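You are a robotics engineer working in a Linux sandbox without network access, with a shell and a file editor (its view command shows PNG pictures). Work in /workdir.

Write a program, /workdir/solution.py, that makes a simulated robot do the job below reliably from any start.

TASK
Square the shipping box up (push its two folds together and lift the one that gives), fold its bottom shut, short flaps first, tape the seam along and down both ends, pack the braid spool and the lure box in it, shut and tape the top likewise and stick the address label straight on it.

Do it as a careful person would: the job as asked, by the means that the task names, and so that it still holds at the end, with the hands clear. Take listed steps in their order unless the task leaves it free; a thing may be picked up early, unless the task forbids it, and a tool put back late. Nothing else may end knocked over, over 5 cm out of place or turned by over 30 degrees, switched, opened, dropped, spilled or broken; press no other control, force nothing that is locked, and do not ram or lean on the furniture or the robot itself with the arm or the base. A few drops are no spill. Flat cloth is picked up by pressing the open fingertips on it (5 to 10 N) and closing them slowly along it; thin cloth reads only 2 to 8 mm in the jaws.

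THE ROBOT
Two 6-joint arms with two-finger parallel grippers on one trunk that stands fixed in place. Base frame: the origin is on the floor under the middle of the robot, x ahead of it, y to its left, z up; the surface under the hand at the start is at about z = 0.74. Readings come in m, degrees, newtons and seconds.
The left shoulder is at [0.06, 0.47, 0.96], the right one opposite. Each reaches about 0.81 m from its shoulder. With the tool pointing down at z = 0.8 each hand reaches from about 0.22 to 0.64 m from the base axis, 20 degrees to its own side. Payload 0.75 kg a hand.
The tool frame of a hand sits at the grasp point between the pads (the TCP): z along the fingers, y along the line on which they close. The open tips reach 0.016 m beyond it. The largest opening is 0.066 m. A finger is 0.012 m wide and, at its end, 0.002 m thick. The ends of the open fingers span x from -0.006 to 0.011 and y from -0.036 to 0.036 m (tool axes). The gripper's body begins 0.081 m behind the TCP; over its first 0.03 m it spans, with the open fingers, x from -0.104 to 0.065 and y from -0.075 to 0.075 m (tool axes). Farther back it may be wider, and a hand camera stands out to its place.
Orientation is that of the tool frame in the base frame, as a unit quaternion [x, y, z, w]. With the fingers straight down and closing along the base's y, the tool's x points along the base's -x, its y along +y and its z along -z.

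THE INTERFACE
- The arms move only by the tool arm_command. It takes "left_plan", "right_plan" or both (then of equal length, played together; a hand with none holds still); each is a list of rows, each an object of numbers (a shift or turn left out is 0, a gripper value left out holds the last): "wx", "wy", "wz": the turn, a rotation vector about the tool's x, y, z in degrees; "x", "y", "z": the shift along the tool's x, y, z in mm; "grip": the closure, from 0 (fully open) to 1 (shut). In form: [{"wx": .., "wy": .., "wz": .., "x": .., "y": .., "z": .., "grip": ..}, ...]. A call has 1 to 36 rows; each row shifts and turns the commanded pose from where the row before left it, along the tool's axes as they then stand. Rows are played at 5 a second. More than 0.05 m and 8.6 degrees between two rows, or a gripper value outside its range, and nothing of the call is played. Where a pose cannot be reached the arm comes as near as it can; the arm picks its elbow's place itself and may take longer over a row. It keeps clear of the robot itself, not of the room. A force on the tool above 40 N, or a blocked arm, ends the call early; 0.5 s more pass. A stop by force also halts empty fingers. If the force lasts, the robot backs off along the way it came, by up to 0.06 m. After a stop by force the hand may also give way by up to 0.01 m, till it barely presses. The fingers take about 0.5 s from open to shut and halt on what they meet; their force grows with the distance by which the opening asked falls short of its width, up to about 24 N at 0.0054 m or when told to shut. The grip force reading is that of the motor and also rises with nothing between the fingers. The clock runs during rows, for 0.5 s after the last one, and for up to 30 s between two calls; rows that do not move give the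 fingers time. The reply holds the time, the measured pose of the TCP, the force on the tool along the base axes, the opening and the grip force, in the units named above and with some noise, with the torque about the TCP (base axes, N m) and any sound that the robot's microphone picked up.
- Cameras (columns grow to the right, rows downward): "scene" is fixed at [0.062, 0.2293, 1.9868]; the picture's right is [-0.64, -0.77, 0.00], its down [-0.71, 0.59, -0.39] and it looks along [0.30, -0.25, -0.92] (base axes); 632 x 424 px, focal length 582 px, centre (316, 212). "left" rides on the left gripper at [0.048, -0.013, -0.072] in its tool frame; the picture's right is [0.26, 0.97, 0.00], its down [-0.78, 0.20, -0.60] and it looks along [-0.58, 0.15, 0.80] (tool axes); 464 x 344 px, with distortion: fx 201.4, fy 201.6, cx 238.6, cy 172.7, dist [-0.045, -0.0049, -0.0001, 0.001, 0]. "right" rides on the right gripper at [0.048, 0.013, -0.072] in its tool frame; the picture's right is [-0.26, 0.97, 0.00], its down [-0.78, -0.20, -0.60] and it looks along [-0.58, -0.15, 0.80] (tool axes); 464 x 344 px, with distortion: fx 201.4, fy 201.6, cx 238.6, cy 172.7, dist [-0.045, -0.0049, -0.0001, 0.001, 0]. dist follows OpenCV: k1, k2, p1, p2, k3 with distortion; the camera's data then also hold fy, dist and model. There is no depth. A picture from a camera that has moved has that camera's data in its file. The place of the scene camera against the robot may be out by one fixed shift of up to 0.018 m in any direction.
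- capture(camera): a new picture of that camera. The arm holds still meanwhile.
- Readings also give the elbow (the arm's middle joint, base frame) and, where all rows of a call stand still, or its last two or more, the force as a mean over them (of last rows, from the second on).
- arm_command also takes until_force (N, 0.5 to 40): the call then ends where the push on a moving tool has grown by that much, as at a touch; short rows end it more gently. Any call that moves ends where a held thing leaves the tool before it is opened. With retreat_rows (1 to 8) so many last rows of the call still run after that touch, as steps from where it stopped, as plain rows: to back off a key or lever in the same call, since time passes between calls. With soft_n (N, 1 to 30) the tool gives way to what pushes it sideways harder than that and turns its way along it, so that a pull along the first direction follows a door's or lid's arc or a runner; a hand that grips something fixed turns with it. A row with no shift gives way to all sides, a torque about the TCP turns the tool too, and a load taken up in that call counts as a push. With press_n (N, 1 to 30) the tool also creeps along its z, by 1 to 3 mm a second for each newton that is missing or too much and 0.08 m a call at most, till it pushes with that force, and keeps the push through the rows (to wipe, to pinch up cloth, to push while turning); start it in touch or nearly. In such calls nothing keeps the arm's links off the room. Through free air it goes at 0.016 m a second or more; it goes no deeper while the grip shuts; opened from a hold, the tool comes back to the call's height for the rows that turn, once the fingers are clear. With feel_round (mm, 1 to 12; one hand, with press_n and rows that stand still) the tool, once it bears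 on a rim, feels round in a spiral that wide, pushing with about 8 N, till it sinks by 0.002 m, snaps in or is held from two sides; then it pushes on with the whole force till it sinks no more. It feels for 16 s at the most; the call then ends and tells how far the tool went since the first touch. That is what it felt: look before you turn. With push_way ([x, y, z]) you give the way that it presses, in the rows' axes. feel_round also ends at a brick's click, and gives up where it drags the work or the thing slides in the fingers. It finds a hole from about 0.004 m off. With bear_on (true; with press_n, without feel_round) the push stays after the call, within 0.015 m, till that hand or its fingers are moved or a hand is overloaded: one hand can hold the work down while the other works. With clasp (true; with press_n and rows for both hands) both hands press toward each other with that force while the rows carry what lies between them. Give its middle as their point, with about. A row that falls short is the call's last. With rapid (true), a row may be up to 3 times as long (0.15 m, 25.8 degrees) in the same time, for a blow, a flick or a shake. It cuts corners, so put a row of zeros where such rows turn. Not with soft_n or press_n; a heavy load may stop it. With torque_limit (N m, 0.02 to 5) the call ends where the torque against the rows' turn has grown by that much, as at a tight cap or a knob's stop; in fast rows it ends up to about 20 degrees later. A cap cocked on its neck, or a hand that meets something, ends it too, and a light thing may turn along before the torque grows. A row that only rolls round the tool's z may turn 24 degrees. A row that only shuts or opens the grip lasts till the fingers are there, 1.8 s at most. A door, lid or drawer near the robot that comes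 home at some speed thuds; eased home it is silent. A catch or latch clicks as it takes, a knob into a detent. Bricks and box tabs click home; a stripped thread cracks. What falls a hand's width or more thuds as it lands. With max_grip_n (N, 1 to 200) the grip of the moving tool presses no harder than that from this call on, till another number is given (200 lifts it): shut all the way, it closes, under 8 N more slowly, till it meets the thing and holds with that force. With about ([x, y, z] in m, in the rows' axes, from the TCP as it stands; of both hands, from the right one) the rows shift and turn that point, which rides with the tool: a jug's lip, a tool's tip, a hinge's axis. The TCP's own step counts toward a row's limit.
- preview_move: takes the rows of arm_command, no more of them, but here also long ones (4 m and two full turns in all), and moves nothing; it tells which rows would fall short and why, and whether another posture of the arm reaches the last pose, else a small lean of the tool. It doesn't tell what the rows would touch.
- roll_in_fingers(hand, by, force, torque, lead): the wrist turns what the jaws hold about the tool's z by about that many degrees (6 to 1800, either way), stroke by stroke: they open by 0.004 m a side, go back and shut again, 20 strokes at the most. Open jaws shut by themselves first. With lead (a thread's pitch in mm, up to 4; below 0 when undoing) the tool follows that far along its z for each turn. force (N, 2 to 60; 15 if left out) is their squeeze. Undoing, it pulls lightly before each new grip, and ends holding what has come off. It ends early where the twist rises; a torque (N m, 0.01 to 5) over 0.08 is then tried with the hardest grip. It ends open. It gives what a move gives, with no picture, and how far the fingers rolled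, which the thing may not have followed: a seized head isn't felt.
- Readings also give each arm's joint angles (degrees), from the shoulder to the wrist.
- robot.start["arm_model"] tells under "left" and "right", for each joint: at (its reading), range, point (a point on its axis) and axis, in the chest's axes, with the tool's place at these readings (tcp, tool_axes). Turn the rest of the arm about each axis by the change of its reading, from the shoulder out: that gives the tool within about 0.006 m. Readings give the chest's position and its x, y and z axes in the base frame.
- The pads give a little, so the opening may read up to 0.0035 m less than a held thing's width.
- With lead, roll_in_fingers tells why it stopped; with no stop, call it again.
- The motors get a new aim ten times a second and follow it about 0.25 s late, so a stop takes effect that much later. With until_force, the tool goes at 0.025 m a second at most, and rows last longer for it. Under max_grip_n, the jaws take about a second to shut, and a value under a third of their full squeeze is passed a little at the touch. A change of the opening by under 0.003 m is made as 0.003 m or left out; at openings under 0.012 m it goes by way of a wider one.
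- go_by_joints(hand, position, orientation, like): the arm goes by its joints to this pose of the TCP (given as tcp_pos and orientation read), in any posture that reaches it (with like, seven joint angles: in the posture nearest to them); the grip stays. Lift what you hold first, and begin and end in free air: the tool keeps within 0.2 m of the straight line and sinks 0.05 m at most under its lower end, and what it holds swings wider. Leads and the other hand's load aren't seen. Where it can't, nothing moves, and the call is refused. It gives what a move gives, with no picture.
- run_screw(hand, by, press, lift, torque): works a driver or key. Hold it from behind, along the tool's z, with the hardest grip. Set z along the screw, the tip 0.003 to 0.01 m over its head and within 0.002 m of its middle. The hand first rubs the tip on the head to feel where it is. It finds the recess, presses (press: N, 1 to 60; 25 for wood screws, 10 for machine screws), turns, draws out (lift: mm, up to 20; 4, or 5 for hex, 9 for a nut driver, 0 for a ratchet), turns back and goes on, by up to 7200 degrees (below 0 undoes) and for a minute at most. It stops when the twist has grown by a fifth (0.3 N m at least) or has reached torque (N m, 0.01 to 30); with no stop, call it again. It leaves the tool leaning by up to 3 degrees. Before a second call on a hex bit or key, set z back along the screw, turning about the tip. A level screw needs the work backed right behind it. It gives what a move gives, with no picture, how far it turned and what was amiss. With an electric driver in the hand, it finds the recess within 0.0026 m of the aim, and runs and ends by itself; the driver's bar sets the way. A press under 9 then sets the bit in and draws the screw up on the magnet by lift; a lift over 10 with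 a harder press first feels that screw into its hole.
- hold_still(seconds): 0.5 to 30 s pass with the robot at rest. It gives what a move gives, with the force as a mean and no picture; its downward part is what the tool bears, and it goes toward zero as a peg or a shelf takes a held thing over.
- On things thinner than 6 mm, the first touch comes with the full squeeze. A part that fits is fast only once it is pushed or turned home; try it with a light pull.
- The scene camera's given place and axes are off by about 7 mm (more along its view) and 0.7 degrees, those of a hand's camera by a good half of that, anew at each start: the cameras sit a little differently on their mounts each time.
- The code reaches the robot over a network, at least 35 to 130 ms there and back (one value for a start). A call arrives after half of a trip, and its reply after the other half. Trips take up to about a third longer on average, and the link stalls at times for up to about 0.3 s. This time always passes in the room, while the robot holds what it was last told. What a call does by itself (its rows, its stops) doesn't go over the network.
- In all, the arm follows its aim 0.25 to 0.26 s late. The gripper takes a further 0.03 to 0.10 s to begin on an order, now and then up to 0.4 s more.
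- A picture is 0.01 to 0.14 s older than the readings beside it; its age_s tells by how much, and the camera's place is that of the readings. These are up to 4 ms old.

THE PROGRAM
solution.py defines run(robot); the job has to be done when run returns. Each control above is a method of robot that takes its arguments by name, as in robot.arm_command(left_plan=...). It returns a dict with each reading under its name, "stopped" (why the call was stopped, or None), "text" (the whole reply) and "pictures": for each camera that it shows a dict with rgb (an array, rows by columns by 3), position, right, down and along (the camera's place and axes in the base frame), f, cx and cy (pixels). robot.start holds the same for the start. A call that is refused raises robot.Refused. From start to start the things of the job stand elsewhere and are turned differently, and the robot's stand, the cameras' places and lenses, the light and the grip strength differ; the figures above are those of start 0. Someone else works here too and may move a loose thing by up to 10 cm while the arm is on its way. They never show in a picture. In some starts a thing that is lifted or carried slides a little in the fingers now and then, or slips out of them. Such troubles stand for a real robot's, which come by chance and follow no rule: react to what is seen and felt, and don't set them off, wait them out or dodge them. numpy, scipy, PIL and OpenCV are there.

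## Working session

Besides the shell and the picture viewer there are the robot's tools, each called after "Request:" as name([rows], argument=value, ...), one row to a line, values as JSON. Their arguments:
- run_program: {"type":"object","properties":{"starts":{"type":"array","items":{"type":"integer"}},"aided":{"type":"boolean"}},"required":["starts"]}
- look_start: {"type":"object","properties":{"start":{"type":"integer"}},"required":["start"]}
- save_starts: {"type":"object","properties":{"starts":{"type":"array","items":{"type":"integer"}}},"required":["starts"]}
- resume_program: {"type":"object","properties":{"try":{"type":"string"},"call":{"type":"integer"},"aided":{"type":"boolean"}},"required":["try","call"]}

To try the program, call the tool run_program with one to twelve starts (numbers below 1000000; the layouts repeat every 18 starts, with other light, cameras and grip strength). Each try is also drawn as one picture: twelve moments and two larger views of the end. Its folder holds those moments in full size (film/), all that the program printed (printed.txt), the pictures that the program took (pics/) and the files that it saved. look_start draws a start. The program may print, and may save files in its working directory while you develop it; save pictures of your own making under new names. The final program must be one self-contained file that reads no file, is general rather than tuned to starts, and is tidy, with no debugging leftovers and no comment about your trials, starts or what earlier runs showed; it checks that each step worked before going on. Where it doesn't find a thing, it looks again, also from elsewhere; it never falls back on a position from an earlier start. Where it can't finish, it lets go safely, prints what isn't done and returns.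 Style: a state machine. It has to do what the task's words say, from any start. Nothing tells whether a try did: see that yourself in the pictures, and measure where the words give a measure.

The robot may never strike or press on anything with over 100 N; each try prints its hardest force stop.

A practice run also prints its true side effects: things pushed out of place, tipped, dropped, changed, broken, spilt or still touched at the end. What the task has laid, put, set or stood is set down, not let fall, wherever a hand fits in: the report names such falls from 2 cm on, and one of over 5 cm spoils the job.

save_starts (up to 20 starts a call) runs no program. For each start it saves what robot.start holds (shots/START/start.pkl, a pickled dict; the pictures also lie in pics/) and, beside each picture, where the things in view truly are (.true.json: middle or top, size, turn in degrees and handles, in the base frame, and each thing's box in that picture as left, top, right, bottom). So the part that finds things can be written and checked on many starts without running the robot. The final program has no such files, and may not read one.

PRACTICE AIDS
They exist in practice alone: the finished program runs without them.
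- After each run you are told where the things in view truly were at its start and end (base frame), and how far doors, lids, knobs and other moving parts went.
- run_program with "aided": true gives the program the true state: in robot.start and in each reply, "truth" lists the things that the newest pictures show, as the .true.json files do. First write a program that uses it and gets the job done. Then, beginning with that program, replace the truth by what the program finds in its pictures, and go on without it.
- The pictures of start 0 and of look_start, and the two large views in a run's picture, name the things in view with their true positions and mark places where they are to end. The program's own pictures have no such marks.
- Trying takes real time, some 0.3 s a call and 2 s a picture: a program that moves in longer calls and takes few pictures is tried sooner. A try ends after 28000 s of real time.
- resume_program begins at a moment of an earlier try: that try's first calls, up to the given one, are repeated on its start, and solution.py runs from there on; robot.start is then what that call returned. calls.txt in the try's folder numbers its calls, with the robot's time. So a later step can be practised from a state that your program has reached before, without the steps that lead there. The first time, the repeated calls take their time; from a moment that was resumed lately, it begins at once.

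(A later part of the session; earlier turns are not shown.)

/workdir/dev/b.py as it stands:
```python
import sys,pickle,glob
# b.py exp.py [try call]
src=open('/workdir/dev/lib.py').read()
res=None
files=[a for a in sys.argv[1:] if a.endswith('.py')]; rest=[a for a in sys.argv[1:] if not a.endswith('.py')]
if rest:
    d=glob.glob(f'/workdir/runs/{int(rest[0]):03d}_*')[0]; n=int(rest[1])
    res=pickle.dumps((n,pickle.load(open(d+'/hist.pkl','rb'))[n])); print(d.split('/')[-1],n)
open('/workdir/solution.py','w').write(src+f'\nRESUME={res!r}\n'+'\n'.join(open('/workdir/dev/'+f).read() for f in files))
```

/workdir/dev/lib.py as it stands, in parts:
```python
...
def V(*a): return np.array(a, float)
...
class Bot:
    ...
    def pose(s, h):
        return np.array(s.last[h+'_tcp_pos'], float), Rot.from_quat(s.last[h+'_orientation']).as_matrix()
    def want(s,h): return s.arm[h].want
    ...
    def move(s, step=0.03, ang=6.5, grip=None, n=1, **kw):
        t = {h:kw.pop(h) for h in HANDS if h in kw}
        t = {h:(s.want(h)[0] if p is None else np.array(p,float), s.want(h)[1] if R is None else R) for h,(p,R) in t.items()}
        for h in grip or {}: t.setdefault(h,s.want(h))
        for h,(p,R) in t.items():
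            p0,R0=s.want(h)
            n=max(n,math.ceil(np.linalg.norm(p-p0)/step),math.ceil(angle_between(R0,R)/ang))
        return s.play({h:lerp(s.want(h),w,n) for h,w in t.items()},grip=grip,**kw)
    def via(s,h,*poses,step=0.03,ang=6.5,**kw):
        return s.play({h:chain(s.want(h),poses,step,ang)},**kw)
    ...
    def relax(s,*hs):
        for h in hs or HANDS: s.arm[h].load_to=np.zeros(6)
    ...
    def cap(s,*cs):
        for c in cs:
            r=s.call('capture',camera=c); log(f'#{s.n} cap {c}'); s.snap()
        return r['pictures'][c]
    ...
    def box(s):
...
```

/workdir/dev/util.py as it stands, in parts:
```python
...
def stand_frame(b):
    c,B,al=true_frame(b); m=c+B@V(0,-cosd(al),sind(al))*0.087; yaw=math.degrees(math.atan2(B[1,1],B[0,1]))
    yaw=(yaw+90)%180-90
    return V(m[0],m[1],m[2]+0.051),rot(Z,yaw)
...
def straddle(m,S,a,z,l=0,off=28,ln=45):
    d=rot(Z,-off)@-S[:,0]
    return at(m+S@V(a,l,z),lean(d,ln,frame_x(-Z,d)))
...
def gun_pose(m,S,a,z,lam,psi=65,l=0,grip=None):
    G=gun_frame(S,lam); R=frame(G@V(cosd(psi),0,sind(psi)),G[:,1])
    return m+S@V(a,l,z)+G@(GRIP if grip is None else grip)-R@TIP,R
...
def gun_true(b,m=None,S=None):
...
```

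```bash
cd /workdir/dev; cat chk.py; for r in 043 044 045; do echo "== $r"; sed -n '/^def exp/,$p' ../runs/${r}_*/solution.py; ./L $r | cut -c1-150 | head -30; done
```

```text
from lib import *
def bx(x0,x1,y0,y1,z0,z1): return (V(x0+x1,y0+y1,z0+z1)/2,np.eye(3),V(x1-x0,y1-y0,z1-z0)/2)
def hand_boxes(h,w=0.066,fingers=True):
    cy=-0.013 if h=='left' else 0.013
    o={'rail':bx(-.03,.03,-.075,.075,-.11,-.08),'cam':bx(.035,.07,cy-.02,cy+.02,-.105,-.07),'hous':bx(-.11,-.03,-.03,.03,-.15,-.105),'wrist':bx(-.04,.04,-.04,.04,-.23,-.11)}
    if fingers:
        for s in (1,-1):
            for i,(z0,z1) in enumerate(((-.004,.016),(-.028,-.004),(-.055,-.028),(-.08,-.055))):
                d=0.016-(z0+z1)/2; t=0.002+d*0.27; k=min(d,.066)/.066
                ys=sorted((s*w/2,s*(w/2+t)))
                o[f'f{i}{"+" if s>0 else "-"}']=bx(-.006-.019*k,.006+.026*k,ys[0],ys[1],z0,z1)
    return o
def place(bs,p,R): return {k:(p+R@c,R@A,e) for k,(c,A,e) in bs.items()}
def link(a,b,r):
    d=b-a; n=np.linalg.norm(d); return ((a+b)/2,frame(d,X if abs(d[0])<0.9*n else Y),V(r,r,n/2))
def arm_boxes(h,p,R,w=0.066,fingers=True,q=None):
    o=place(hand_boxes(h,w,fingers),p,R); q=ik(h,p,R) if q is None else q
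    if q is not None:
        _,_,e,wr=fk(h,q); o['fore']=link(e,wr,0.03); o['upper']=link(SH[h],e,0.035)
    return o
G=np.array([(a,b,c) for a in np.linspace(-1,1,7) for b in np.linspace(-1,1,7) for c in np.linspace(-1,1,7) if max(abs(a),abs(b),abs(c))==1])
def sdf(P,b):
    d=np.abs((P-b[0])@b[1])-b[2]
    return np.linalg.norm(np.maximum(d,0),axis=1)+np.minimum(d.max(1),0)
def gap(A,B):
    best=(9,'','')
    for ka,a in A.items():
        Pa=a[0]+(G*a[2])@a[1].T
        for kb,b in B.items():
            if np.linalg.norm(a[0]-b[0])-np.linalg.norm(a[2])-np.linalg.norm(b[2])>best[0]: continue
            d=min(sdf(Pa,b).min(),sdf(b[0]+(G*b[2])@b[1].T,a).min())
            if d<best[0]: best=(d,ka,kb)
    return f'{best[0]*1000:.0f}:{best[1]}/{best[2]}'
ROOM={'table':bx(0.19,1,-1,1,0.7,0.74),'plat':bx(-0.2,0.2,-0.6,0.6,0.7,0.845)}
def box_panels(c,B,al,fl={}):
    """blank frame; fl: flap angles (inward positive), keys like 'bb' (back, bottom), 'ft'"""
    A=V(0,-.12,0); D=V(0,.12,0); d=V(0,-cosd(al),sind(al))*0.17; pts={'f':(A,D),'l':(D,D+d),'b':(D+d,A+d),'r':(A+d,A)}
    o={}
    for k,(p,q) in pts.items():
        t=unit(q-p); n=np.cross(X,t); L=np.linalg.norm(q-p); m=(p+q)/2
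        o[k]=(m,np.column_stack([X,t,n]),V(.051,L/2,.002))
        for e,s in (('b',-1),('t',1)):
            a=fl.get(k+e,0); f=s*X*cosd(a)+n*sind(a)
            o[k+e]=(m+s*X*0.051+f*0.042,np.column_stack([f,t,np.cross(f,t)]),V(.042,L/2-.0035,.002))
    return place(o,c,B)
def qs(h,p,R):
    s=ik_all(h,np.asarray(p,float),R)
    if not s: return f'OUT {np.linalg.norm(p-L3*R[:,2]-SH[h]):.3f}'
    return f'{s[0].round().astype(int)} m{margin(s[0]):.0f} d{np.linalg.norm(p-L3*R[:,2]-SH[h]):.2f}'
== 043
def exp(b):
    m,S=stand_frame(b); log(m,S[:,0]); b.mem.update(m=m,S=S)
    t=b.thing('red tape gun'); G=rot(Z,t['yaw']); hp=V(*t['handles'][0])
    g=hp+G@V(-0.004,0,0); g[2]=0.762; R=G@DOWN
    b.move(left=straddle(m,S,0.05,0.075),right=(V(0.33,-0.33,1.03),DOWN),grip={'left':0,'right':0})
    b.move(right=(g+V(0,0,0.09),R)); b.settle('right','left')
    b.move(right=(g,R),step=0.015); b.settle('right'); b.cap('right')
    b.move(grip={'right':1},n=3); gun(b)
    r=0.24
    b.play({'right':[(g+G@V(r*(1-cosd(a))*0.6,0,r*sind(a)),R) for a in range(5,91,5)]}); gun_true(b)
    b.move(right=(V(0.40,-0.44,1.12),DOWN)); b.cap('scene'); gun_true(b)
    b.play({'left':[straddle(m,S,0.05,0.05-k*0.005)+(min(0.3,max(0,k-2)*0.04),) for k in range(0,14)]}); b.box()
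    b.move(right=gun_pose(m,S,0.1,0.0,0,l=-0.24,psi=55)); gun_true(b,m,S)
    b.move(right=gun_pose(m,S,-0.19,0.03,0,l=-0.12,psi=60)); b.move(right=gun_pose(m,S,-0.19,0.0,0,psi=60)); gun_true(b,m,S)
    b.move(right=gun_pose(m,S,-0.16,-0.045,-20,psi=60)); b.settle('right'); b.cap('scene','right','left'); gun_true(b,m,S); b.box()
/workdir/runs/043_start4
[ 0.38147114 -0.11485962  0.927     ] [ 0.81305469 -0.58218731  0.        ]
         ~~~^^^
  File "solution.py", line 330, in exp
    t=b.thing('red tape gun'); G=rot(Z,t['yaw']); hp=V(*t['handles'][0])
                                       ~^^^^^^^
TypeError: 'NoneType' object is not subscriptable
== 044
def exp(b):
    m,S=stand_frame(b); log(m,S[:,0]); b.mem.update(m=m,S=S)
    b.move(left=straddle(m,S,0.05,0.075),right=(V(0.33,-0.33,1.03),DOWN),grip={'left':0,'right':0})
    b.move(right=(V(0.40,-0.47,0.95),DOWN)); b.cap('scene','right')
    t=b.thing('red tape gun'); G=rot(Z,t['yaw']); hp=V(*t['handles'][0])
    g=hp+G@V(-0.004,0,0); g[2]=0.762; R=G@DOWN
    b.move(right=(g+V(0,0,0.09),R)); b.settle('right','left')
    b.move(right=(g,R),step=0.015); b.settle('right'); b.cap('right')
    b.move(grip={'right':1},n=3); gun(b)
    r=0.24
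    b.play({'right':[(g+G@V(r*(1-cosd(a))*0.6,0,r*sind(a)),R) for a in range(5,91,5)]}); gun_true(b)
    b.move(right=(V(0.40,-0.44,1.12),DOWN)); b.cap('scene'); gun_true(b)
    b.play({'left':[straddle(m,S,0.05,0.05-k*0.005)+(min(0.3,max(0,k-2)*0.04),) for k in range(0,14)]}); b.box()
    b.move(right=gun_pose(m,S,0.1,0.0,0,l=-0.24,psi=55)); gun_true(b,m,S)
    b.move(right=gun_pose(m,S,-0.19,0.03,0,l=-0.12,psi=60)); b.move(right=gun_pose(m,S,-0.19,0.0,0,psi=60)); gun_true(b,m,S)
    b.move(right=gun_pose(m,S,-0.16,-0.045,-20,psi=60)); b.settle('right'); b.cap('scene','right','left'); gun_true(b,m,S); b.box()
/workdir/runs/044_start4
[ 0.38147114 -0.11485962  0.927     ] [ 0.81305469 -0.58218731  0.        ]
#118  l 418 -133 1018 e 1 1 5 F -7 12 -2 w66
#118  r 332 -330 1027 e 2 0 -3 F -5 -2 -4 w66
#119  r 400 -471 948 e 0 -1 -2 F -6 0 -1 w66
#122  r 372 -525 850 e 1 0 -2 F 1 0 2 w66
#123 settle r 369 -523 850 e -2 2 -2 F 3 0 -3 w66
#123 settle l 415 -135 1014 e -2 -1 0 F -8 12 -3 w66
#124 settle r 373 -526 854 e 2 -1 2 F -1 1 -4 w66
#124 settle l 418 -132 1011 e 1 1 -3 F -1 4 0 w66
#125  r 374 -526 764 e 3 -2 2 F 2 0 2 w66
#126 settle r 372 -525 761 e 1 0 -1 F 1 -1 2 w66
#128  r 371 -524 762 e 0 0 0 F 3 -1 3 w22
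    gun ([0.464, -0.49, 0.769], 9.0, 0, [[0.374, -0.521, 0.769]])
#129  r 509 -498 998 e -3 1 -4 F -10 -1 -7 w22
    gun: grip [-256.   39.   -8.] psi -19 dy 13 []
#130  r 400 -440 1114 e 0 1 -6 F 2 0 -6 w22
    gun: grip [-257.   41.   -9.] psi -20 dy 11 []
#132  l 419 -139 949 e 2 -5 25 F 2 -3 12 w46
    BOX[0.431, -0.058, 0.876] y140 t90 babof=53 fbof=90 lbof=90 rbof=90 rw=91
#133  r 298 -347 1162 e -1 -2 -6 F 4 0 0 w22
    gun: grip [-264.   33.  -23.] psi 35 dy 17 roller [ 102. -137.   -3.] gx [ 0.01  0.32 -0.95] []
#134  r 134 -79 1188 e 0 -1 -10 F 2 -6 -8 w22
#135  r 204 16 1159 e 0 -3 -9 F -1 -7 -8 w22
    gun: grip [-252.   41.  -34.] psi 59 dy 15 roller [-180.   30.  -16.] gx [ 0.   -0.01 -1.  ] []
#136  r 160 48 1091 e -2 -1 -7 F 0 0 0 w22
#137 settle r 162 48 1093 e 0 -1 -5 F 0 -6 -6 w22
#138 settle r 163 50 1097 e 0 1 -1 F -1 1 -6 w22
    gun: grip [-248.   41.  -34.] psi 58 dy 14 roller [-151.   46.  -44.] gx [ 0.35  0.04 -0.94] []
    BOX[0.432, -0.056, 0.876] y140 t90 babof=53 fbof=90 lbof=90 lw=91 rbof=90 rw=91
== 045
def exp(b):
    m,S=b.mem['m'],b.mem['S']; m,S=stand_frame(b); b.mem.update(m=m,S=S)
    up=lambda w,z,o=0:(w[0]+Z*z+S[:,1]*o,w[1]); R=lambda a,dz=0:long2(m,S,-1,a,dz=dz)
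    b.move(right=up(R(-10),0.07,-0.02),grip={'right':1}); b.move(right=up(R(-10),0.0,-0.02)); b.box()
    b.track({'right':[R(-10+k*5.7) for k in range(1,19)]},every=3,extra=0); b.relax(); b.move(right=R(90,-0.004),n=5); b.box()
    b.rel(left=S@V(0,0.025,0.07),step=0.012); b.move(left=straddle(m,S,0.05,0.07,0.02),grip={'left':0}); b.settle('left'); b.box()
    b.track({'left':[straddle(m,S,0.05,0.05-k*0.005,0.018-k*0.0018) for k in range(0,11)]},every=3,extra=0); b.box()
    b.move(left=straddle(m,S,0.05,-0.014),n=3); b.box()
    b.rel(right=S@V(0,-0.05,0.05)); b.move(right=(V(0.33,-0.33,1.03),DOWN),grip={'right':0}); b.box()
    b.move(right=(V(0.40,-0.47,0.95),DOWN)); b.cap('scene','right')
    t=b.thing('red tape gun'); G=rot(Z,t['yaw']); hp=V(*t['handles'][0])
    g=hp+G@V(-0.004,0,0); g[2]=0.785; R=G@DOWN
    b.move(right=(g+V(0,0,0.06),R)); b.settle('right')
    b.move(right=(g,R),step=0.015); b.settle('right')
    b.move(grip={'right':1},n=3); gun(b)
    r=0.24
    b.play({'right':[(g+G@V(r*(1-cosd(a))*0.6,0,r*sind(a)),R) for a in range(5,91,5)]}); gun_true(b)
    b.move(right=(V(0.40,-0.44,1.12),DOWN)); gun_true(b)
    b.move(right=gun_pose(m,S,0.1,0.0,0,l=-0.24,psi=55)); gun_true(b,m,S)
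    b.move(right=gun_pose(m,S,-0.19,0.03,0,l=-0.12,psi=55)); b.move(right=gun_pose(m,S,-0.19,0.0,0,psi=55)); gun_true(b,m,S)
    b.move(right=gun_pose(m,S,-0.16,-0.045,-20,psi=55)); b.settle('right'); b.cap('scene','right'); gun_true(b,m,S); b.box()
/workdir/runs/045_start4
#104  r 264 -191 1074 e 0 1 1 F 3 5 3 w0
#105  r 265 -190 1002 e 1 2 -1 F 0 1 3 w0
    BOX[0.436, -0.042, 0.876] y146 t90 babof=2 fbof=90 ftf=1 lbof=90 lw=88 rbof=90 rw=88
#106 track r 287 -159 1002 e 2 0 -3 F -3 -4 -1 w0
#107 track r 294 -145 999 e -2 0 0 F -6 -6 -1 w0
#108 track r 304 -131 990 e 0 1 1 F -4 -6 2 w0
#109 track r 312 -121 977 e 1 0 3 F -2 -3 8 w0
#110 track r 317 -114 959 e 2 0 2 F -1 -2 8 w0
#111 track r 321 -106 950 e 4 7 12 F 3 0 12 w0
#112  r 321 -106 950 e 4 7 14 F 1 -2 12 w0
    BOX[0.437, -0.041, 0.876] y146 t90 babof=90 batf=-1 fbof=90 ftf=2 lbof=90 lw=88 rbof=90 rw=88
#113  l 369 -35 995 e 2 0 -2 F 0 0 -3 w0
#114  l 430 -113 1013 e 1 1 4 F -7 11 -3 w66
#115 settle l 430 -115 1010 e 1 -1 2 F -7 11 -3 w66
#116 settle l 429 -115 1003 e -1 0 -5 F 1 -1 3 w66
    BOX[0.437, -0.041, 0.876] y146 t90 babof=90 batf=-1 fbof=53 ftf=2 lbof=90 lw=88 rbof=90 rw=88
#117 track l 428 -119 978 e 1 0 0 F 0 1 3 w66
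#118 track l 424 -125 967 e 0 -1 3 F -1 2 4 w66
#119 track l 421 -128 953 e 1 0 5 F 0 2 6 w66
#120 track l 418 -132 949 e -1 -1 11 F -6 10 11 w66
    BOX[0.433, -0.047, 0.876] y146 t90 babof=90 batf=4 fbof=90 ftf=-3 lbof=90 lw=88 rbof=90 rw=88
#121  l 420 -138 949 e 1 -6 24 F 3 -6 16 w66
    BOX[0.434, -0.045, 0.876] y146 t90 babof=90 batf=2 fbof=90 ftf=-2 lbof=90 lw=88 rbof=90 rw=88
#122  r 290 -152 986 e 1 2 -1 F 4 4 0 w0
#123  r 330 -328 1027 e 1 2 -3 F -5 -3 -4 w66
    BOX[0.435, -0.045, 0.876] y146 t90 babof=90 batf=2 fbof=90 ftf=-1 lbof=90 lw=88 rbof=90 rw=88
#124  r 400 -470 949 e 0 0 -1 F -6 1 -2 w66
#127  r 372 -524 844 e 1 1 0 F 2 1 1 w66
#128 settle r 369 -525 842 e -2 0 -3 F 1 1 2 w66
```

```bash
cd /workdir/dev; cat > f4.py <<'E'
def exp(b):
    m,S=stand_frame(b); b.mem.update(m=m,S=S); gun_true(b,m,S)
    b.move(right=gun_pose(m,S,-0.21,0.03,0,psi=60))
    b.move(right=gun_pose(m,S,-0.21,0.03,0,psi=102),ang=4); gun_true(b,m,S)
    g=b.mem['grip']; psi=b.mem['psi']; g[1]=0.038
    b.move(right=gun_pose(m,S,-0.21,0.03,0,psi=psi));  gun_true(b,m,S);g=b.mem['grip']; psi=b.mem['psi']; g[1]=0.038
    P=lambda a,z,lam:gun_pose(m,S,a,z,lam,psi=psi,grip=g)
    err=lambda:S.T@(b.pose('right')[0]-b.want('right')[0])
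    b.move(right=P(-0.15,-0.045,-20)); gun_true(b,m,S)
    b.move(right=P(-0.095,-0.045,-20),step=0.008); gun_true(b,m,S)
    b.via('right',P(-0.095,-0.02,-10),P(-0.1,-0.005,0),step=0.006); gun_true(b,m,S)
    z=-0.005
    while z<0.035 and err()[0]<-0.006:
        z+=0.004; b.move(right=P(-0.1,z,0)); gun_true(b,m,S)
    z-=0.009; b.move(right=P(-0.095,z,0),step=0.008); gun_true(b,m,S); b.box()
    b.relax(); b.via('left',(b.want('left')[0]+S@V(0.015,0,0.06),None),(b.want('left')[0]+S@V(0.01,0.16,0.06),None)); b.box(); gun_true(b,m,S)
    for a,lam in((-0.03,12),(0.03,22),(0.09,28)):
        z+=np.clip(err()[2]-0.012,-0.004,0.004)
        b.move(right=P(a,z,lam),step=0.008); gun_true(b,m,S); b.box()
    b.cap('scene'); b.mem.update(z=z,g=g,ps=psi)
    b.via('left',straddle(m,S,-0.04,0.05),straddle(m,S,-0.04,0.02)); b.move(left=straddle(m,S,-0.04,-0.005),step=0.008); b.box()
    for a,lam in((0.115,35),(0.13,42),(0.145,50)):
        b.move(right=P(a,z,lam),step=0.006); gun_true(b,m,S); b.box()
    for a,dz,lam in((0.125,-0.012,55),(0.115,-0.03,58),(0.115,-0.06,60)):
        b.move(right=P(a,z+dz,lam),step=0.006); gun_true(b,m,S); b.box()
E
python3 b.py util.py f4.py 46 148
```

```text
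046_start4 148
```

Request:
resume_program(try="046_start4", call=148, aided=true)

```text
start 4: the program ran to its end; ended at 304 s after 26 calls; force stops 0; side effects: order carton front bottom is still touched; order gun is still touched; picture: runs/053_start4/film.png
truly, at the start (base frame, m): shipping box middle [0.45, -0.09, 0.742], turned -90.0 degrees; braid spool middle [0.41, 0.085, 0.76], turned -173.0 degrees; shipping box inside top [0.405, -0.09, 0.828], turned -90.0 degrees; lure box middle [0.389, 0.234, 0.757], turned -20.0 degrees; address label middle [0.57, 0.14, 0.815], turned -90.0 degrees; shipping box front bottom flap middle [0.356, -0.09, 0.742], turned to 0.0 degrees (shut 90.0, open 0.0); shipping box left bottom flap middle [0.36, -0.055, 0.749], turned to 0.0 degrees (shut 90.0, open 0.0); shipping box back bottom flap middle [0.356, -0.26, 0.752], turned to 0.0 degrees (shut 90.0, open 0.0); shipping box left wall middle [0.45, -0.055, 0.749], turned to 2.0 degrees (shut 90.0, open 0.0); shipping box back wall middle [0.45, -0.26, 0.752], turned to 178.0 degrees (shut 90.0, open 0.0); label feeder middle [0.596, 0.14, 0.777], turned -90.0 degrees; shipping box left top flap middle [0.54, -0.055, 0.749], turned to 0.0 degrees (shut 90.0, open 0.0); shipping box front top flap middle [0.544, -0.09, 0.742], turned to 0.0 degrees (shut 90.0, open 0.0); shipping box back top flap middle [0.544, -0.26, 0.752], turned to 0.0 degrees (shut 90.0, open 0.0); black crank grip middle [0.48, 0.485, 0.766], turned -90.0 degrees; gold cap nut middle [0.55, 0.5, 0.757], turned -90.0 degrees
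truly, at the end (base frame, m): shipping box middle [0.436, -0.043, 0.876], turned 146.0 degrees; braid spool middle [0.41, 0.085, 0.76], turned -173.0 degrees; shipping box inside top [0.388, -0.116, 0.921], turned 146.0 degrees; lure box middle [0.389, 0.234, 0.757], turned -20.0 degrees; address label middle [0.57, 0.14, 0.815], turned -90.0 degrees; shipping box right bottom flap middle [0.319, -0.072, 0.923], turned to 90.0 degrees (shut 90.0, open 0.0); shipping box front bottom flap middle [0.412, -0.079, 0.927], turned to 90.3 degrees (shut 90.0, open 0.0); shipping box back bottom flap middle [0.358, -0.149, 0.927], turned to 90.2 degrees (shut 90.0, open 0.0); shipping box right wall middle [0.284, -0.047, 0.876], turned to 87.9 degrees (shut 90.0, open 0.0); shipping box back wall middle [0.335, -0.185, 0.876], turned to 92.1 degrees (shut 90.0, open 0.0); shipping box left bottom flap middle [0.451, -0.156, 0.923], turned to 90.0 degrees (shut 90.0, open 0.0); red tape gun middle [0.557, -0.245, 0.974], turned 150.0 degrees; shipping box right top flap middle [0.284, -0.047, 0.787], turned to 0.2 degrees (shut 90.0, open 0.0); leaflet middle [0.784, -0.175, 0.873], turned -90.0 degrees; label feeder middle [0.596, 0.14, 0.777], turned -90.0 degrees
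truly, parts that move: shipping box front bottom flap turns from 90 (shut) to 0 (open) degrees: 0 at the start, 0 to 90.3 on the way, 90.3 at the end; shipping box left bottom flap turns from 90 (shut) to 0 (open) degrees: 0 at the start, 0 to 90 on the way, 90 at the end; shipping box back bottom flap turns from 90 (shut) to 0 (open) degrees: 0 at the start, 0 to 90.3 on the way, 90.2 at the end; shipping box left wall turns from 90 (shut) to 0 (open) degrees: 2 at the start, 2 to 2 on the way, 2 at the end; shipping box back wall turns from 90 (shut) to 0 (open) degrees: 178 at the start, 92.1 to 178 on the way, 92.1 at the end; shipping box left top flap turns from 90 (shut) to 0 (open) degrees: 0 at the start, 0 to 0 on the way, 0 at the end; shipping box front top flap turns from 90 (shut) to 0 (open) degrees: 0 at the start, 0 to 0 on the way, 0 at the end; shipping box back top flap turns from 90 (shut) to 0 (open) degrees: 0 at the start, 0 to 0 on the way, 0 at the end
```

```bash
cd /workdir; ./dev/L
```

```text
/workdir/runs/053_start4
    gun: grip [-243.   41.   10.] psi 50 de -1 roller [-150.   -3.  -42.] lam -21 off -1
#149  r 178 7 1198 e 1 1 -3 F -1 7 -2 w22
#150  r 171 8 1187 e -4 3 -2 F 0 1 -2 w22
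    gun: grip [-242.   30.   10.] psi 71 de 1 roller [-223.  118.   49.] lam 1 off 30
#151  r 176 6 1197 e 1 1 -1 F -1 -7 -9 w22
    gun: grip [-246.   38.   10.] psi 71 de -1 roller [-199.   -8.   20.] lam -1 off -0
#152  r 154 28 1107 e -1 1 3 F 0 2 0 w22
    gun: grip [-242.   37.   10.] psi 71 de -0 roller [-153.    4.  -39.] lam -20 off 1
#153  r 187 3 1105 e -14 6 1 F -4 11 -3 w23
    gun: grip [-244.   37.    9.] psi 71 de 6 roller [-142.    1.  -57.] lam -12 off 1
#154  r 258 -42 1172 e -9 4 -2 F -3 3 -8 w23
    gun: grip [-251.   37.   11.] psi 72 de 6 roller [-141.   -3.  -14.] lam 7 off -0
#155  r 259 -43 1175 e -8 4 -2 F -3 3 -9 w23
    gun: grip [-251.   37.    9.] psi 73 de 6 roller [-141.   -7.  -10.] lam 7 off -1
#156  r 258 -43 1179 e -9 4 -2 F -3 3 -9 w23
    gun: grip [-251.   37.    9.] psi 73 de 6 roller [-140.   -6.   -7.] lam 7 off -1
#157  r 258 -44 1184 e -8 3 -2 F -2 3 -9 w23
    gun: grip [-251.   38.   10.] psi 72 de 6 roller [-141.   -6.   -2.] lam 7 off -1
#158  r 260 -45 1192 e -7 2 3 F -2 2 -6 w23
    gun: grip [-251.   37.    9.] psi 73 de 6 roller [-136.   -6.    6.] lam 6 off -1
#159  r 260 -46 1194 e -7 1 1 F -3 2 -8 w23
    gun: grip [-251.   38.   10.] psi 72 de 6 roller [-137.   -4.    8.] lam 7 off -0
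#160  r 263 -47 1200 e -4 0 3 F -2 1 -8 w22
    gun: grip [-252.   37.   10.] psi 71 de 1 roller [-107.   -0.   15.] lam 1 off 0
#161  r 269 -51 1198 e -2 -1 10 F 1 6 4 w22
    !! None ['heard: rip']
    gun: grip [-252.   36.   10.] psi 72 de -1 roller [-88.   1.  15.] lam -2 off 1
    BOX[0.435, -0.044, 0.876] y146 t90 babof=90 fbof=90 lbof=90 rbof=90 rw=88
#162  l 520 0 976 e 4 4 -8 F 10 -8 1 w66
    BOX[0.435, -0.044, 0.876] y146 t90 babof=90 fbof=90 lbof=90 rbof=90 rw=88
    gun: grip [-253.   36.    9.] psi 72 de -1 roller [-88.   1.  15.] lam -2 off 1
#163  r 368 -117 1205 e -2 -2 17 F -4 -2 1 w22
    !! None ['heard: rip, rip']
    gun: grip [-257.   32.   10.] psi 74 de -0 roller [-31.  -2.  15.] lam 10 off 0
    BOX[0.436, -0.043, 0.876] y146 t90 babof=90 fbof=90 lbof=90 rbof=90 rw=88
#164  r 453 -173 1200 e -3 -1 14 F -7 -2 0 w22
    !! None ['heard: rip, rip']
    gun: grip [-259.   33.    9.] psi 74 de 1 roller [21. -6. 15.] lam 22 off -1
    BOX[0.436, -0.043, 0.876] y146 t90 babof=90 fbof=90 lbof=90 rbof=90 rw=88
#165  r 524 -219 1191 e -3 0 11 F -8 0 0 w22
    !! None ['heard: rip']
    gun: grip [-259.   35.    8.] psi 74 de 2 roller [75. -9. 16.] lam 29 off -2
    BOX[0.436, -0.043, 0.876] y146 t90 babof=90 fbof=90 lbof=90 rbof=90 rw=88
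#167  l 344 -87 954 e -3 0 -4 F 0 -1 2 w66
#168  l 346 -92 950 e 0 -6 16 F 0 0 10 w66
    BOX[0.435, -0.044, 0.876] y146 t90 babof=90 fbof=90 lbof=90 rbof=90 rw=88
#169  r 568 -249 1178 e -4 0 10 F -9 0 -1 w22
    !! None ['heard: rip']
    gun: grip [-260.   35.    7.] psi 74 de 1 roller [100.  -9.  15.] lam 35 off -2
    BOX[0.436, -0.043, 0.876] y146 t90 babof=90 fbof=90 lbof=90 rbof=90 rw=88
#170  r 604 -272 1162 e -3 -1 9 F -9 1 -3 w22
    !! None ['heard: rip']
    gun: grip [-259.   38.    7.] psi 74 de 2 roller [114.  -8.  17.] lam 43 off -2
    BOX[0.436, -0.043, 0.876] y146 t90 babof=90 fbof=90 lbof=90 rbof=90 rw=88
#171  r 641 -299 1130 e -1 -4 -1 F -8 0 -5 w22
    gun: grip [-259.   38.    6.] psi 73 de 1 roller [143. -13.  -1.] lam 48 off -3
    BOX[0.436, -0.043, 0.876] y146 t90 babof=90 fbof=90 lbof=90 rbof=90 rw=88
#172  r 640 -303 1102 e 1 -9 -2 F 3 0 -1 w22
    gun: grip [-259.   38.    6.] psi 73 de -0 roller [133. -15. -20.] lam 51 off -2
    BOX[0.436, -0.043, 0.876] y146 t90 babof=90 fbof=90 lbof=90 rbof=90 rw=88
#173  r 641 -305 1075 e 3 -12 -1 F 3 0 -1 w22
    gun: grip [-260.   36.    6.] psi 73 de -3 roller [133. -17. -45.] lam 51 off -2
    BOX[0.436, -0.043, 0.876] y146 t90 babof=90 fbof=90 lbof=90 rbof=90 rw=88
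#174  r 646 -308 1038 e 2 -12 -1 F 4 -1 -1 w22
    gun: grip [-260.   35.    7.] psi 74 de -4 roller [133. -17. -78.] lam 53 off -3
    BOX[0.436, -0.043, 0.876] y146 t90 babof=90 fbof=90 lbof=90 rbof=90 rw=88
```

View /workdir/runs/053_start4/film.png

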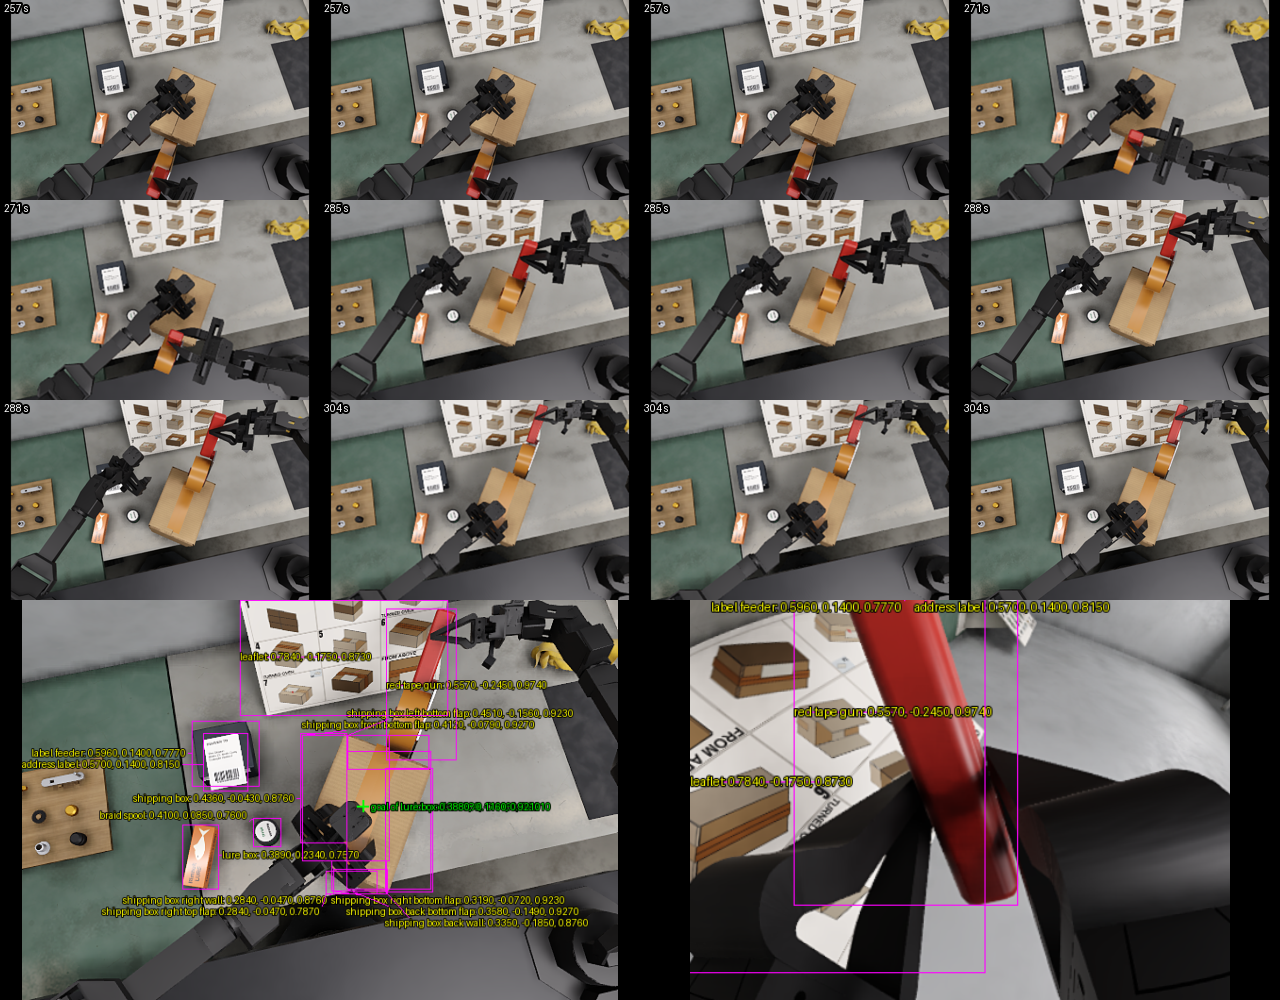

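```bash
cd /workdir/dev; cat > f4.py <<'E'
def exp(b):
    m,S=b.mem['m'],b.mem['S']; z,g,psi=b.mem['z'],b.mem['g'],b.mem['ps']
    P=lambda a,z,lam:gun_pose(m,S,a,z,lam,psi=psi,grip=g)
    for a,dz,lam in((0.125,-0.03,62),(0.125,-0.005,62),(0.105,-0.005,62),(0.095,-0.005,62),(0.095,-0.015,62),(0.095,-0.025,62),(0.085,-0.035,62),(0.085,-0.045,62),(0.085,-0.055,62)):
        b.move(right=P(a,z+dz,lam),step=0.006); gun_true(b,m,S)
    b.box()
    for a,dz,lam in((0.15,-0.055,55),(0.15,-0.03,45),(0.16,0.0,35),(0.17,0.03,25),(0.18,0.06,15),(0.2,0.06,0)):
        b.move(right=P(a,z+dz,lam),step=0.01); gun_true(b,m,S)
E
python3 b.py util.py f4.py 53 174
```

```text
053_start4 174
```

Request:
resume_program(try="053_start4", call=174, aided=true)

```text
start 4: the program ran to its end; ended at 326 s after 15 calls; force stops 0; side effects: order carton front bottom is still touched; order gun is still touched; picture: runs/054_start4/film.png
truly, at the start (base frame, m): shipping box middle [0.45, -0.09, 0.742], turned -90.0 degrees; braid spool middle [0.41, 0.085, 0.76], turned -173.0 degrees; shipping box inside top [0.405, -0.09, 0.828], turned -90.0 degrees; lure box middle [0.389, 0.234, 0.757], turned -20.0 degrees; address label middle [0.57, 0.14, 0.815], turned -90.0 degrees; shipping box front bottom flap middle [0.356, -0.09, 0.742], turned to 0.0 degrees (shut 90.0, open 0.0); shipping box left bottom flap middle [0.36, -0.055, 0.749], turned to 0.0 degrees (shut 90.0, open 0.0); shipping box back bottom flap middle [0.356, -0.26, 0.752], turned to 0.0 degrees (shut 90.0, open 0.0); shipping box left wall middle [0.45, -0.055, 0.749], turned to 2.0 degrees (shut 90.0, open 0.0); shipping box back wall middle [0.45, -0.26, 0.752], turned to 178.0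 degrees (shut 90.0, open 0.0); label feeder middle [0.596, 0.14, 0.777], turned -90.0 degrees; shipping box left top flap middle [0.54, -0.055, 0.749], turned to 0.0 degrees (shut 90.0, open 0.0); shipping box front top flap middle [0.544, -0.09, 0.742], turned to 0.0 degrees (shut 90.0, open 0.0); shipping box back top flap middle [0.544, -0.26, 0.752], turned to 0.0 degrees (shut 90.0, open 0.0); black crank grip middle [0.48, 0.485, 0.766], turned -90.0 degrees; gold cap nut middle [0.55, 0.5, 0.757], turned -90.0 degrees
truly, at the end (base frame, m): shipping box middle [0.43, -0.04, 0.876], turned 145.0 degrees; braid spool middle [0.41, 0.085, 0.76], turned -173.0 degrees; shipping box inside top [0.38, -0.111, 0.921], turned 145.0 degrees; lure box middle [0.389, 0.234, 0.757], turned -20.0 degrees; address label middle [0.57, 0.14, 0.815], turned -90.0 degrees; shipping box right bottom flap middle [0.312, -0.066, 0.923], turned to 90.0 degrees (shut 90.0, open 0.0); shipping box front bottom flap middle [0.405, -0.076, 0.927], turned to 90.3 degrees (shut 90.0, open 0.0); shipping box back bottom flap middle [0.35, -0.144, 0.927], turned to 90.1 degrees (shut 90.0, open 0.0); shipping box right wall middle [0.278, -0.04, 0.876], turned to 87.9 degrees (shut 90.0, open 0.0); shipping box left bottom flap middle [0.443, -0.153, 0.923], turned to 90.0 degrees (shut 90.0, open 0.0); shipping box back wall middle [0.326, -0.179, 0.876], turned to 92.1 degrees (shut 90.0, open 0.0); red tape gun middle [0.514, -0.203, 1.118], turned -22.0 degrees; shipping box right top flap middle [0.278, -0.04, 0.787], turned to 0.2 degrees (shut 90.0, open 0.0); label feeder middle [0.596, 0.14, 0.777], turned -90.0 degrees
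truly, parts that move: shipping box front bottom flap turns from 90 (shut) to 0 (open) degrees: 0 at the start, 0 to 90.3 on the way, 90.3 at the end; shipping box left bottom flap turns from 90 (shut) to 0 (open) degrees: 0 at the start, 0 to 90 on the way, 90 at the end; shipping box back bottom flap turns from 90 (shut) to 0 (open) degrees: 0 at the start, 0 to 90.3 on the way, 90.1 at the end; shipping box left wall turns from 90 (shut) to 0 (open) degrees: 2 at the start, 2 to 2 on the way, 2 at the end; shipping box back wall turns from 90 (shut) to 0 (open) degrees: 178 at the start, 92.1 to 178 on the way, 92.1 at the end; shipping box left top flap turns from 90 (shut) to 0 (open) degrees: 0 at the start, 0 to 0 on the way, 0 at the end; shipping box front top flap turns from 90 (shut) to 0 (open) degrees: 0 at the start, 0 to 0 on the way, 0 at the end; shipping box back top flap turns from 90 (shut) to 0 (open) degrees: 0 at the start, 0 to 0 on the way, 0 at the end
```

```bash
cd /workdir; ./dev/L
```

```text
/workdir/runs/054_start4
#175  r 654 -307 1060 e -2 -3 -2 F -14 1 -5 w23
    gun: grip [-261.   38.    6.] psi 74 de -4 roller [132. -14. -48.] lam 56 off -3
#176  r 656 -308 1076 e 0 -4 -11 F 2 0 -10 w23
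    gun: grip [-260.   38.    5.] psi 74 de -4 roller [134. -15. -32.] lam 55 off -4
#177  r 644 -309 1079 e 5 -15 -8 F 16 -3 -4 w23
    gun: grip [-261.   38.    6.] psi 74 de -5 roller [131. -17. -37.] lam 53 off -2
#178  r 637 -305 1079 e 6 -17 -8 F 16 -2 -3 w24
    gun: grip [-262.   36.    7.] psi 74 de -8 roller [132. -22. -46.] lam 50 off -3
#179  r 636 -304 1073 e 5 -16 -4 F 9 -3 -2 w24
    gun: grip [-262.   36.    6.] psi 75 de -9 roller [133. -23. -54.] lam 49 off -3
#180  r 635 -304 1067 e 4 -16 0 F 4 -2 -1 w24
    gun: grip [-262.   35.    6.] psi 76 de -9 roller [134. -24. -62.] lam 49 off -4
#181  r 628 -298 1049 e 6 -15 -8 F 15 -3 -5 w24
    gun: grip [-262.   35.    7.] psi 76 de -10 roller [126. -26. -80.] lam 49 off -4
#182  r 628 -298 1048 e 6 -15 1 F 7 -3 1 w24
    gun: grip [-262.   34.    6.] psi 76 de -11 roller [128. -26. -83.] lam 48 off -4
#183  r 628 -298 1041 e 5 -16 4 F 5 -3 1 w24
    gun: grip [-262.   34.    7.] psi 76 de -11 roller [128. -25. -90.] lam 48 off -4
    BOX[0.43, -0.04, 0.876] y145 t90 babof=90 fbof=90 lbof=90 rbof=90 rw=88
#184  r 659 -310 1058 e -1 -3 -2 F -12 1 -5 w24
    !! None ['heard: snap']
    gun: grip [-262.   35.    6.] psi 76 de -10 roller [181. -25. -89.] lam 42 off -6
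#185  r 634 -293 1105 e 1 -4 -10 F 11 0 -4 w24
    gun: grip [-262.   34.    6.] psi 76 de -11 roller [190. -26. -64.] lam 32 off -6
#186  r 611 -279 1157 e 2 -5 -11 F 7 0 -5 w24
    gun: grip [-261.   34.    6.] psi 75 de -10 roller [204. -24. -27.] lam 23 off -5
#187  r 586 -261 1205 e 3 -5 -9 F 4 0 -6 w23
    gun: grip [-262.   34.    7.] psi 73 de -7 roller [207. -12.  12.] lam 16 off -3
#188  r 559 -243 1245 e 3 -5 -8 F 5 0 -4 w22
    gun: grip [-263.   34.    8.] psi 71 de -3 roller [202.  -4.  49.] lam 10 off -1
#189  r 519 -216 1246 e 2 -4 -6 F 10 2 2 w22
    gun: grip [-261.   31.    9.] psi 69 de -1 roller [212.   2.  54.] lam -3 off 1
```

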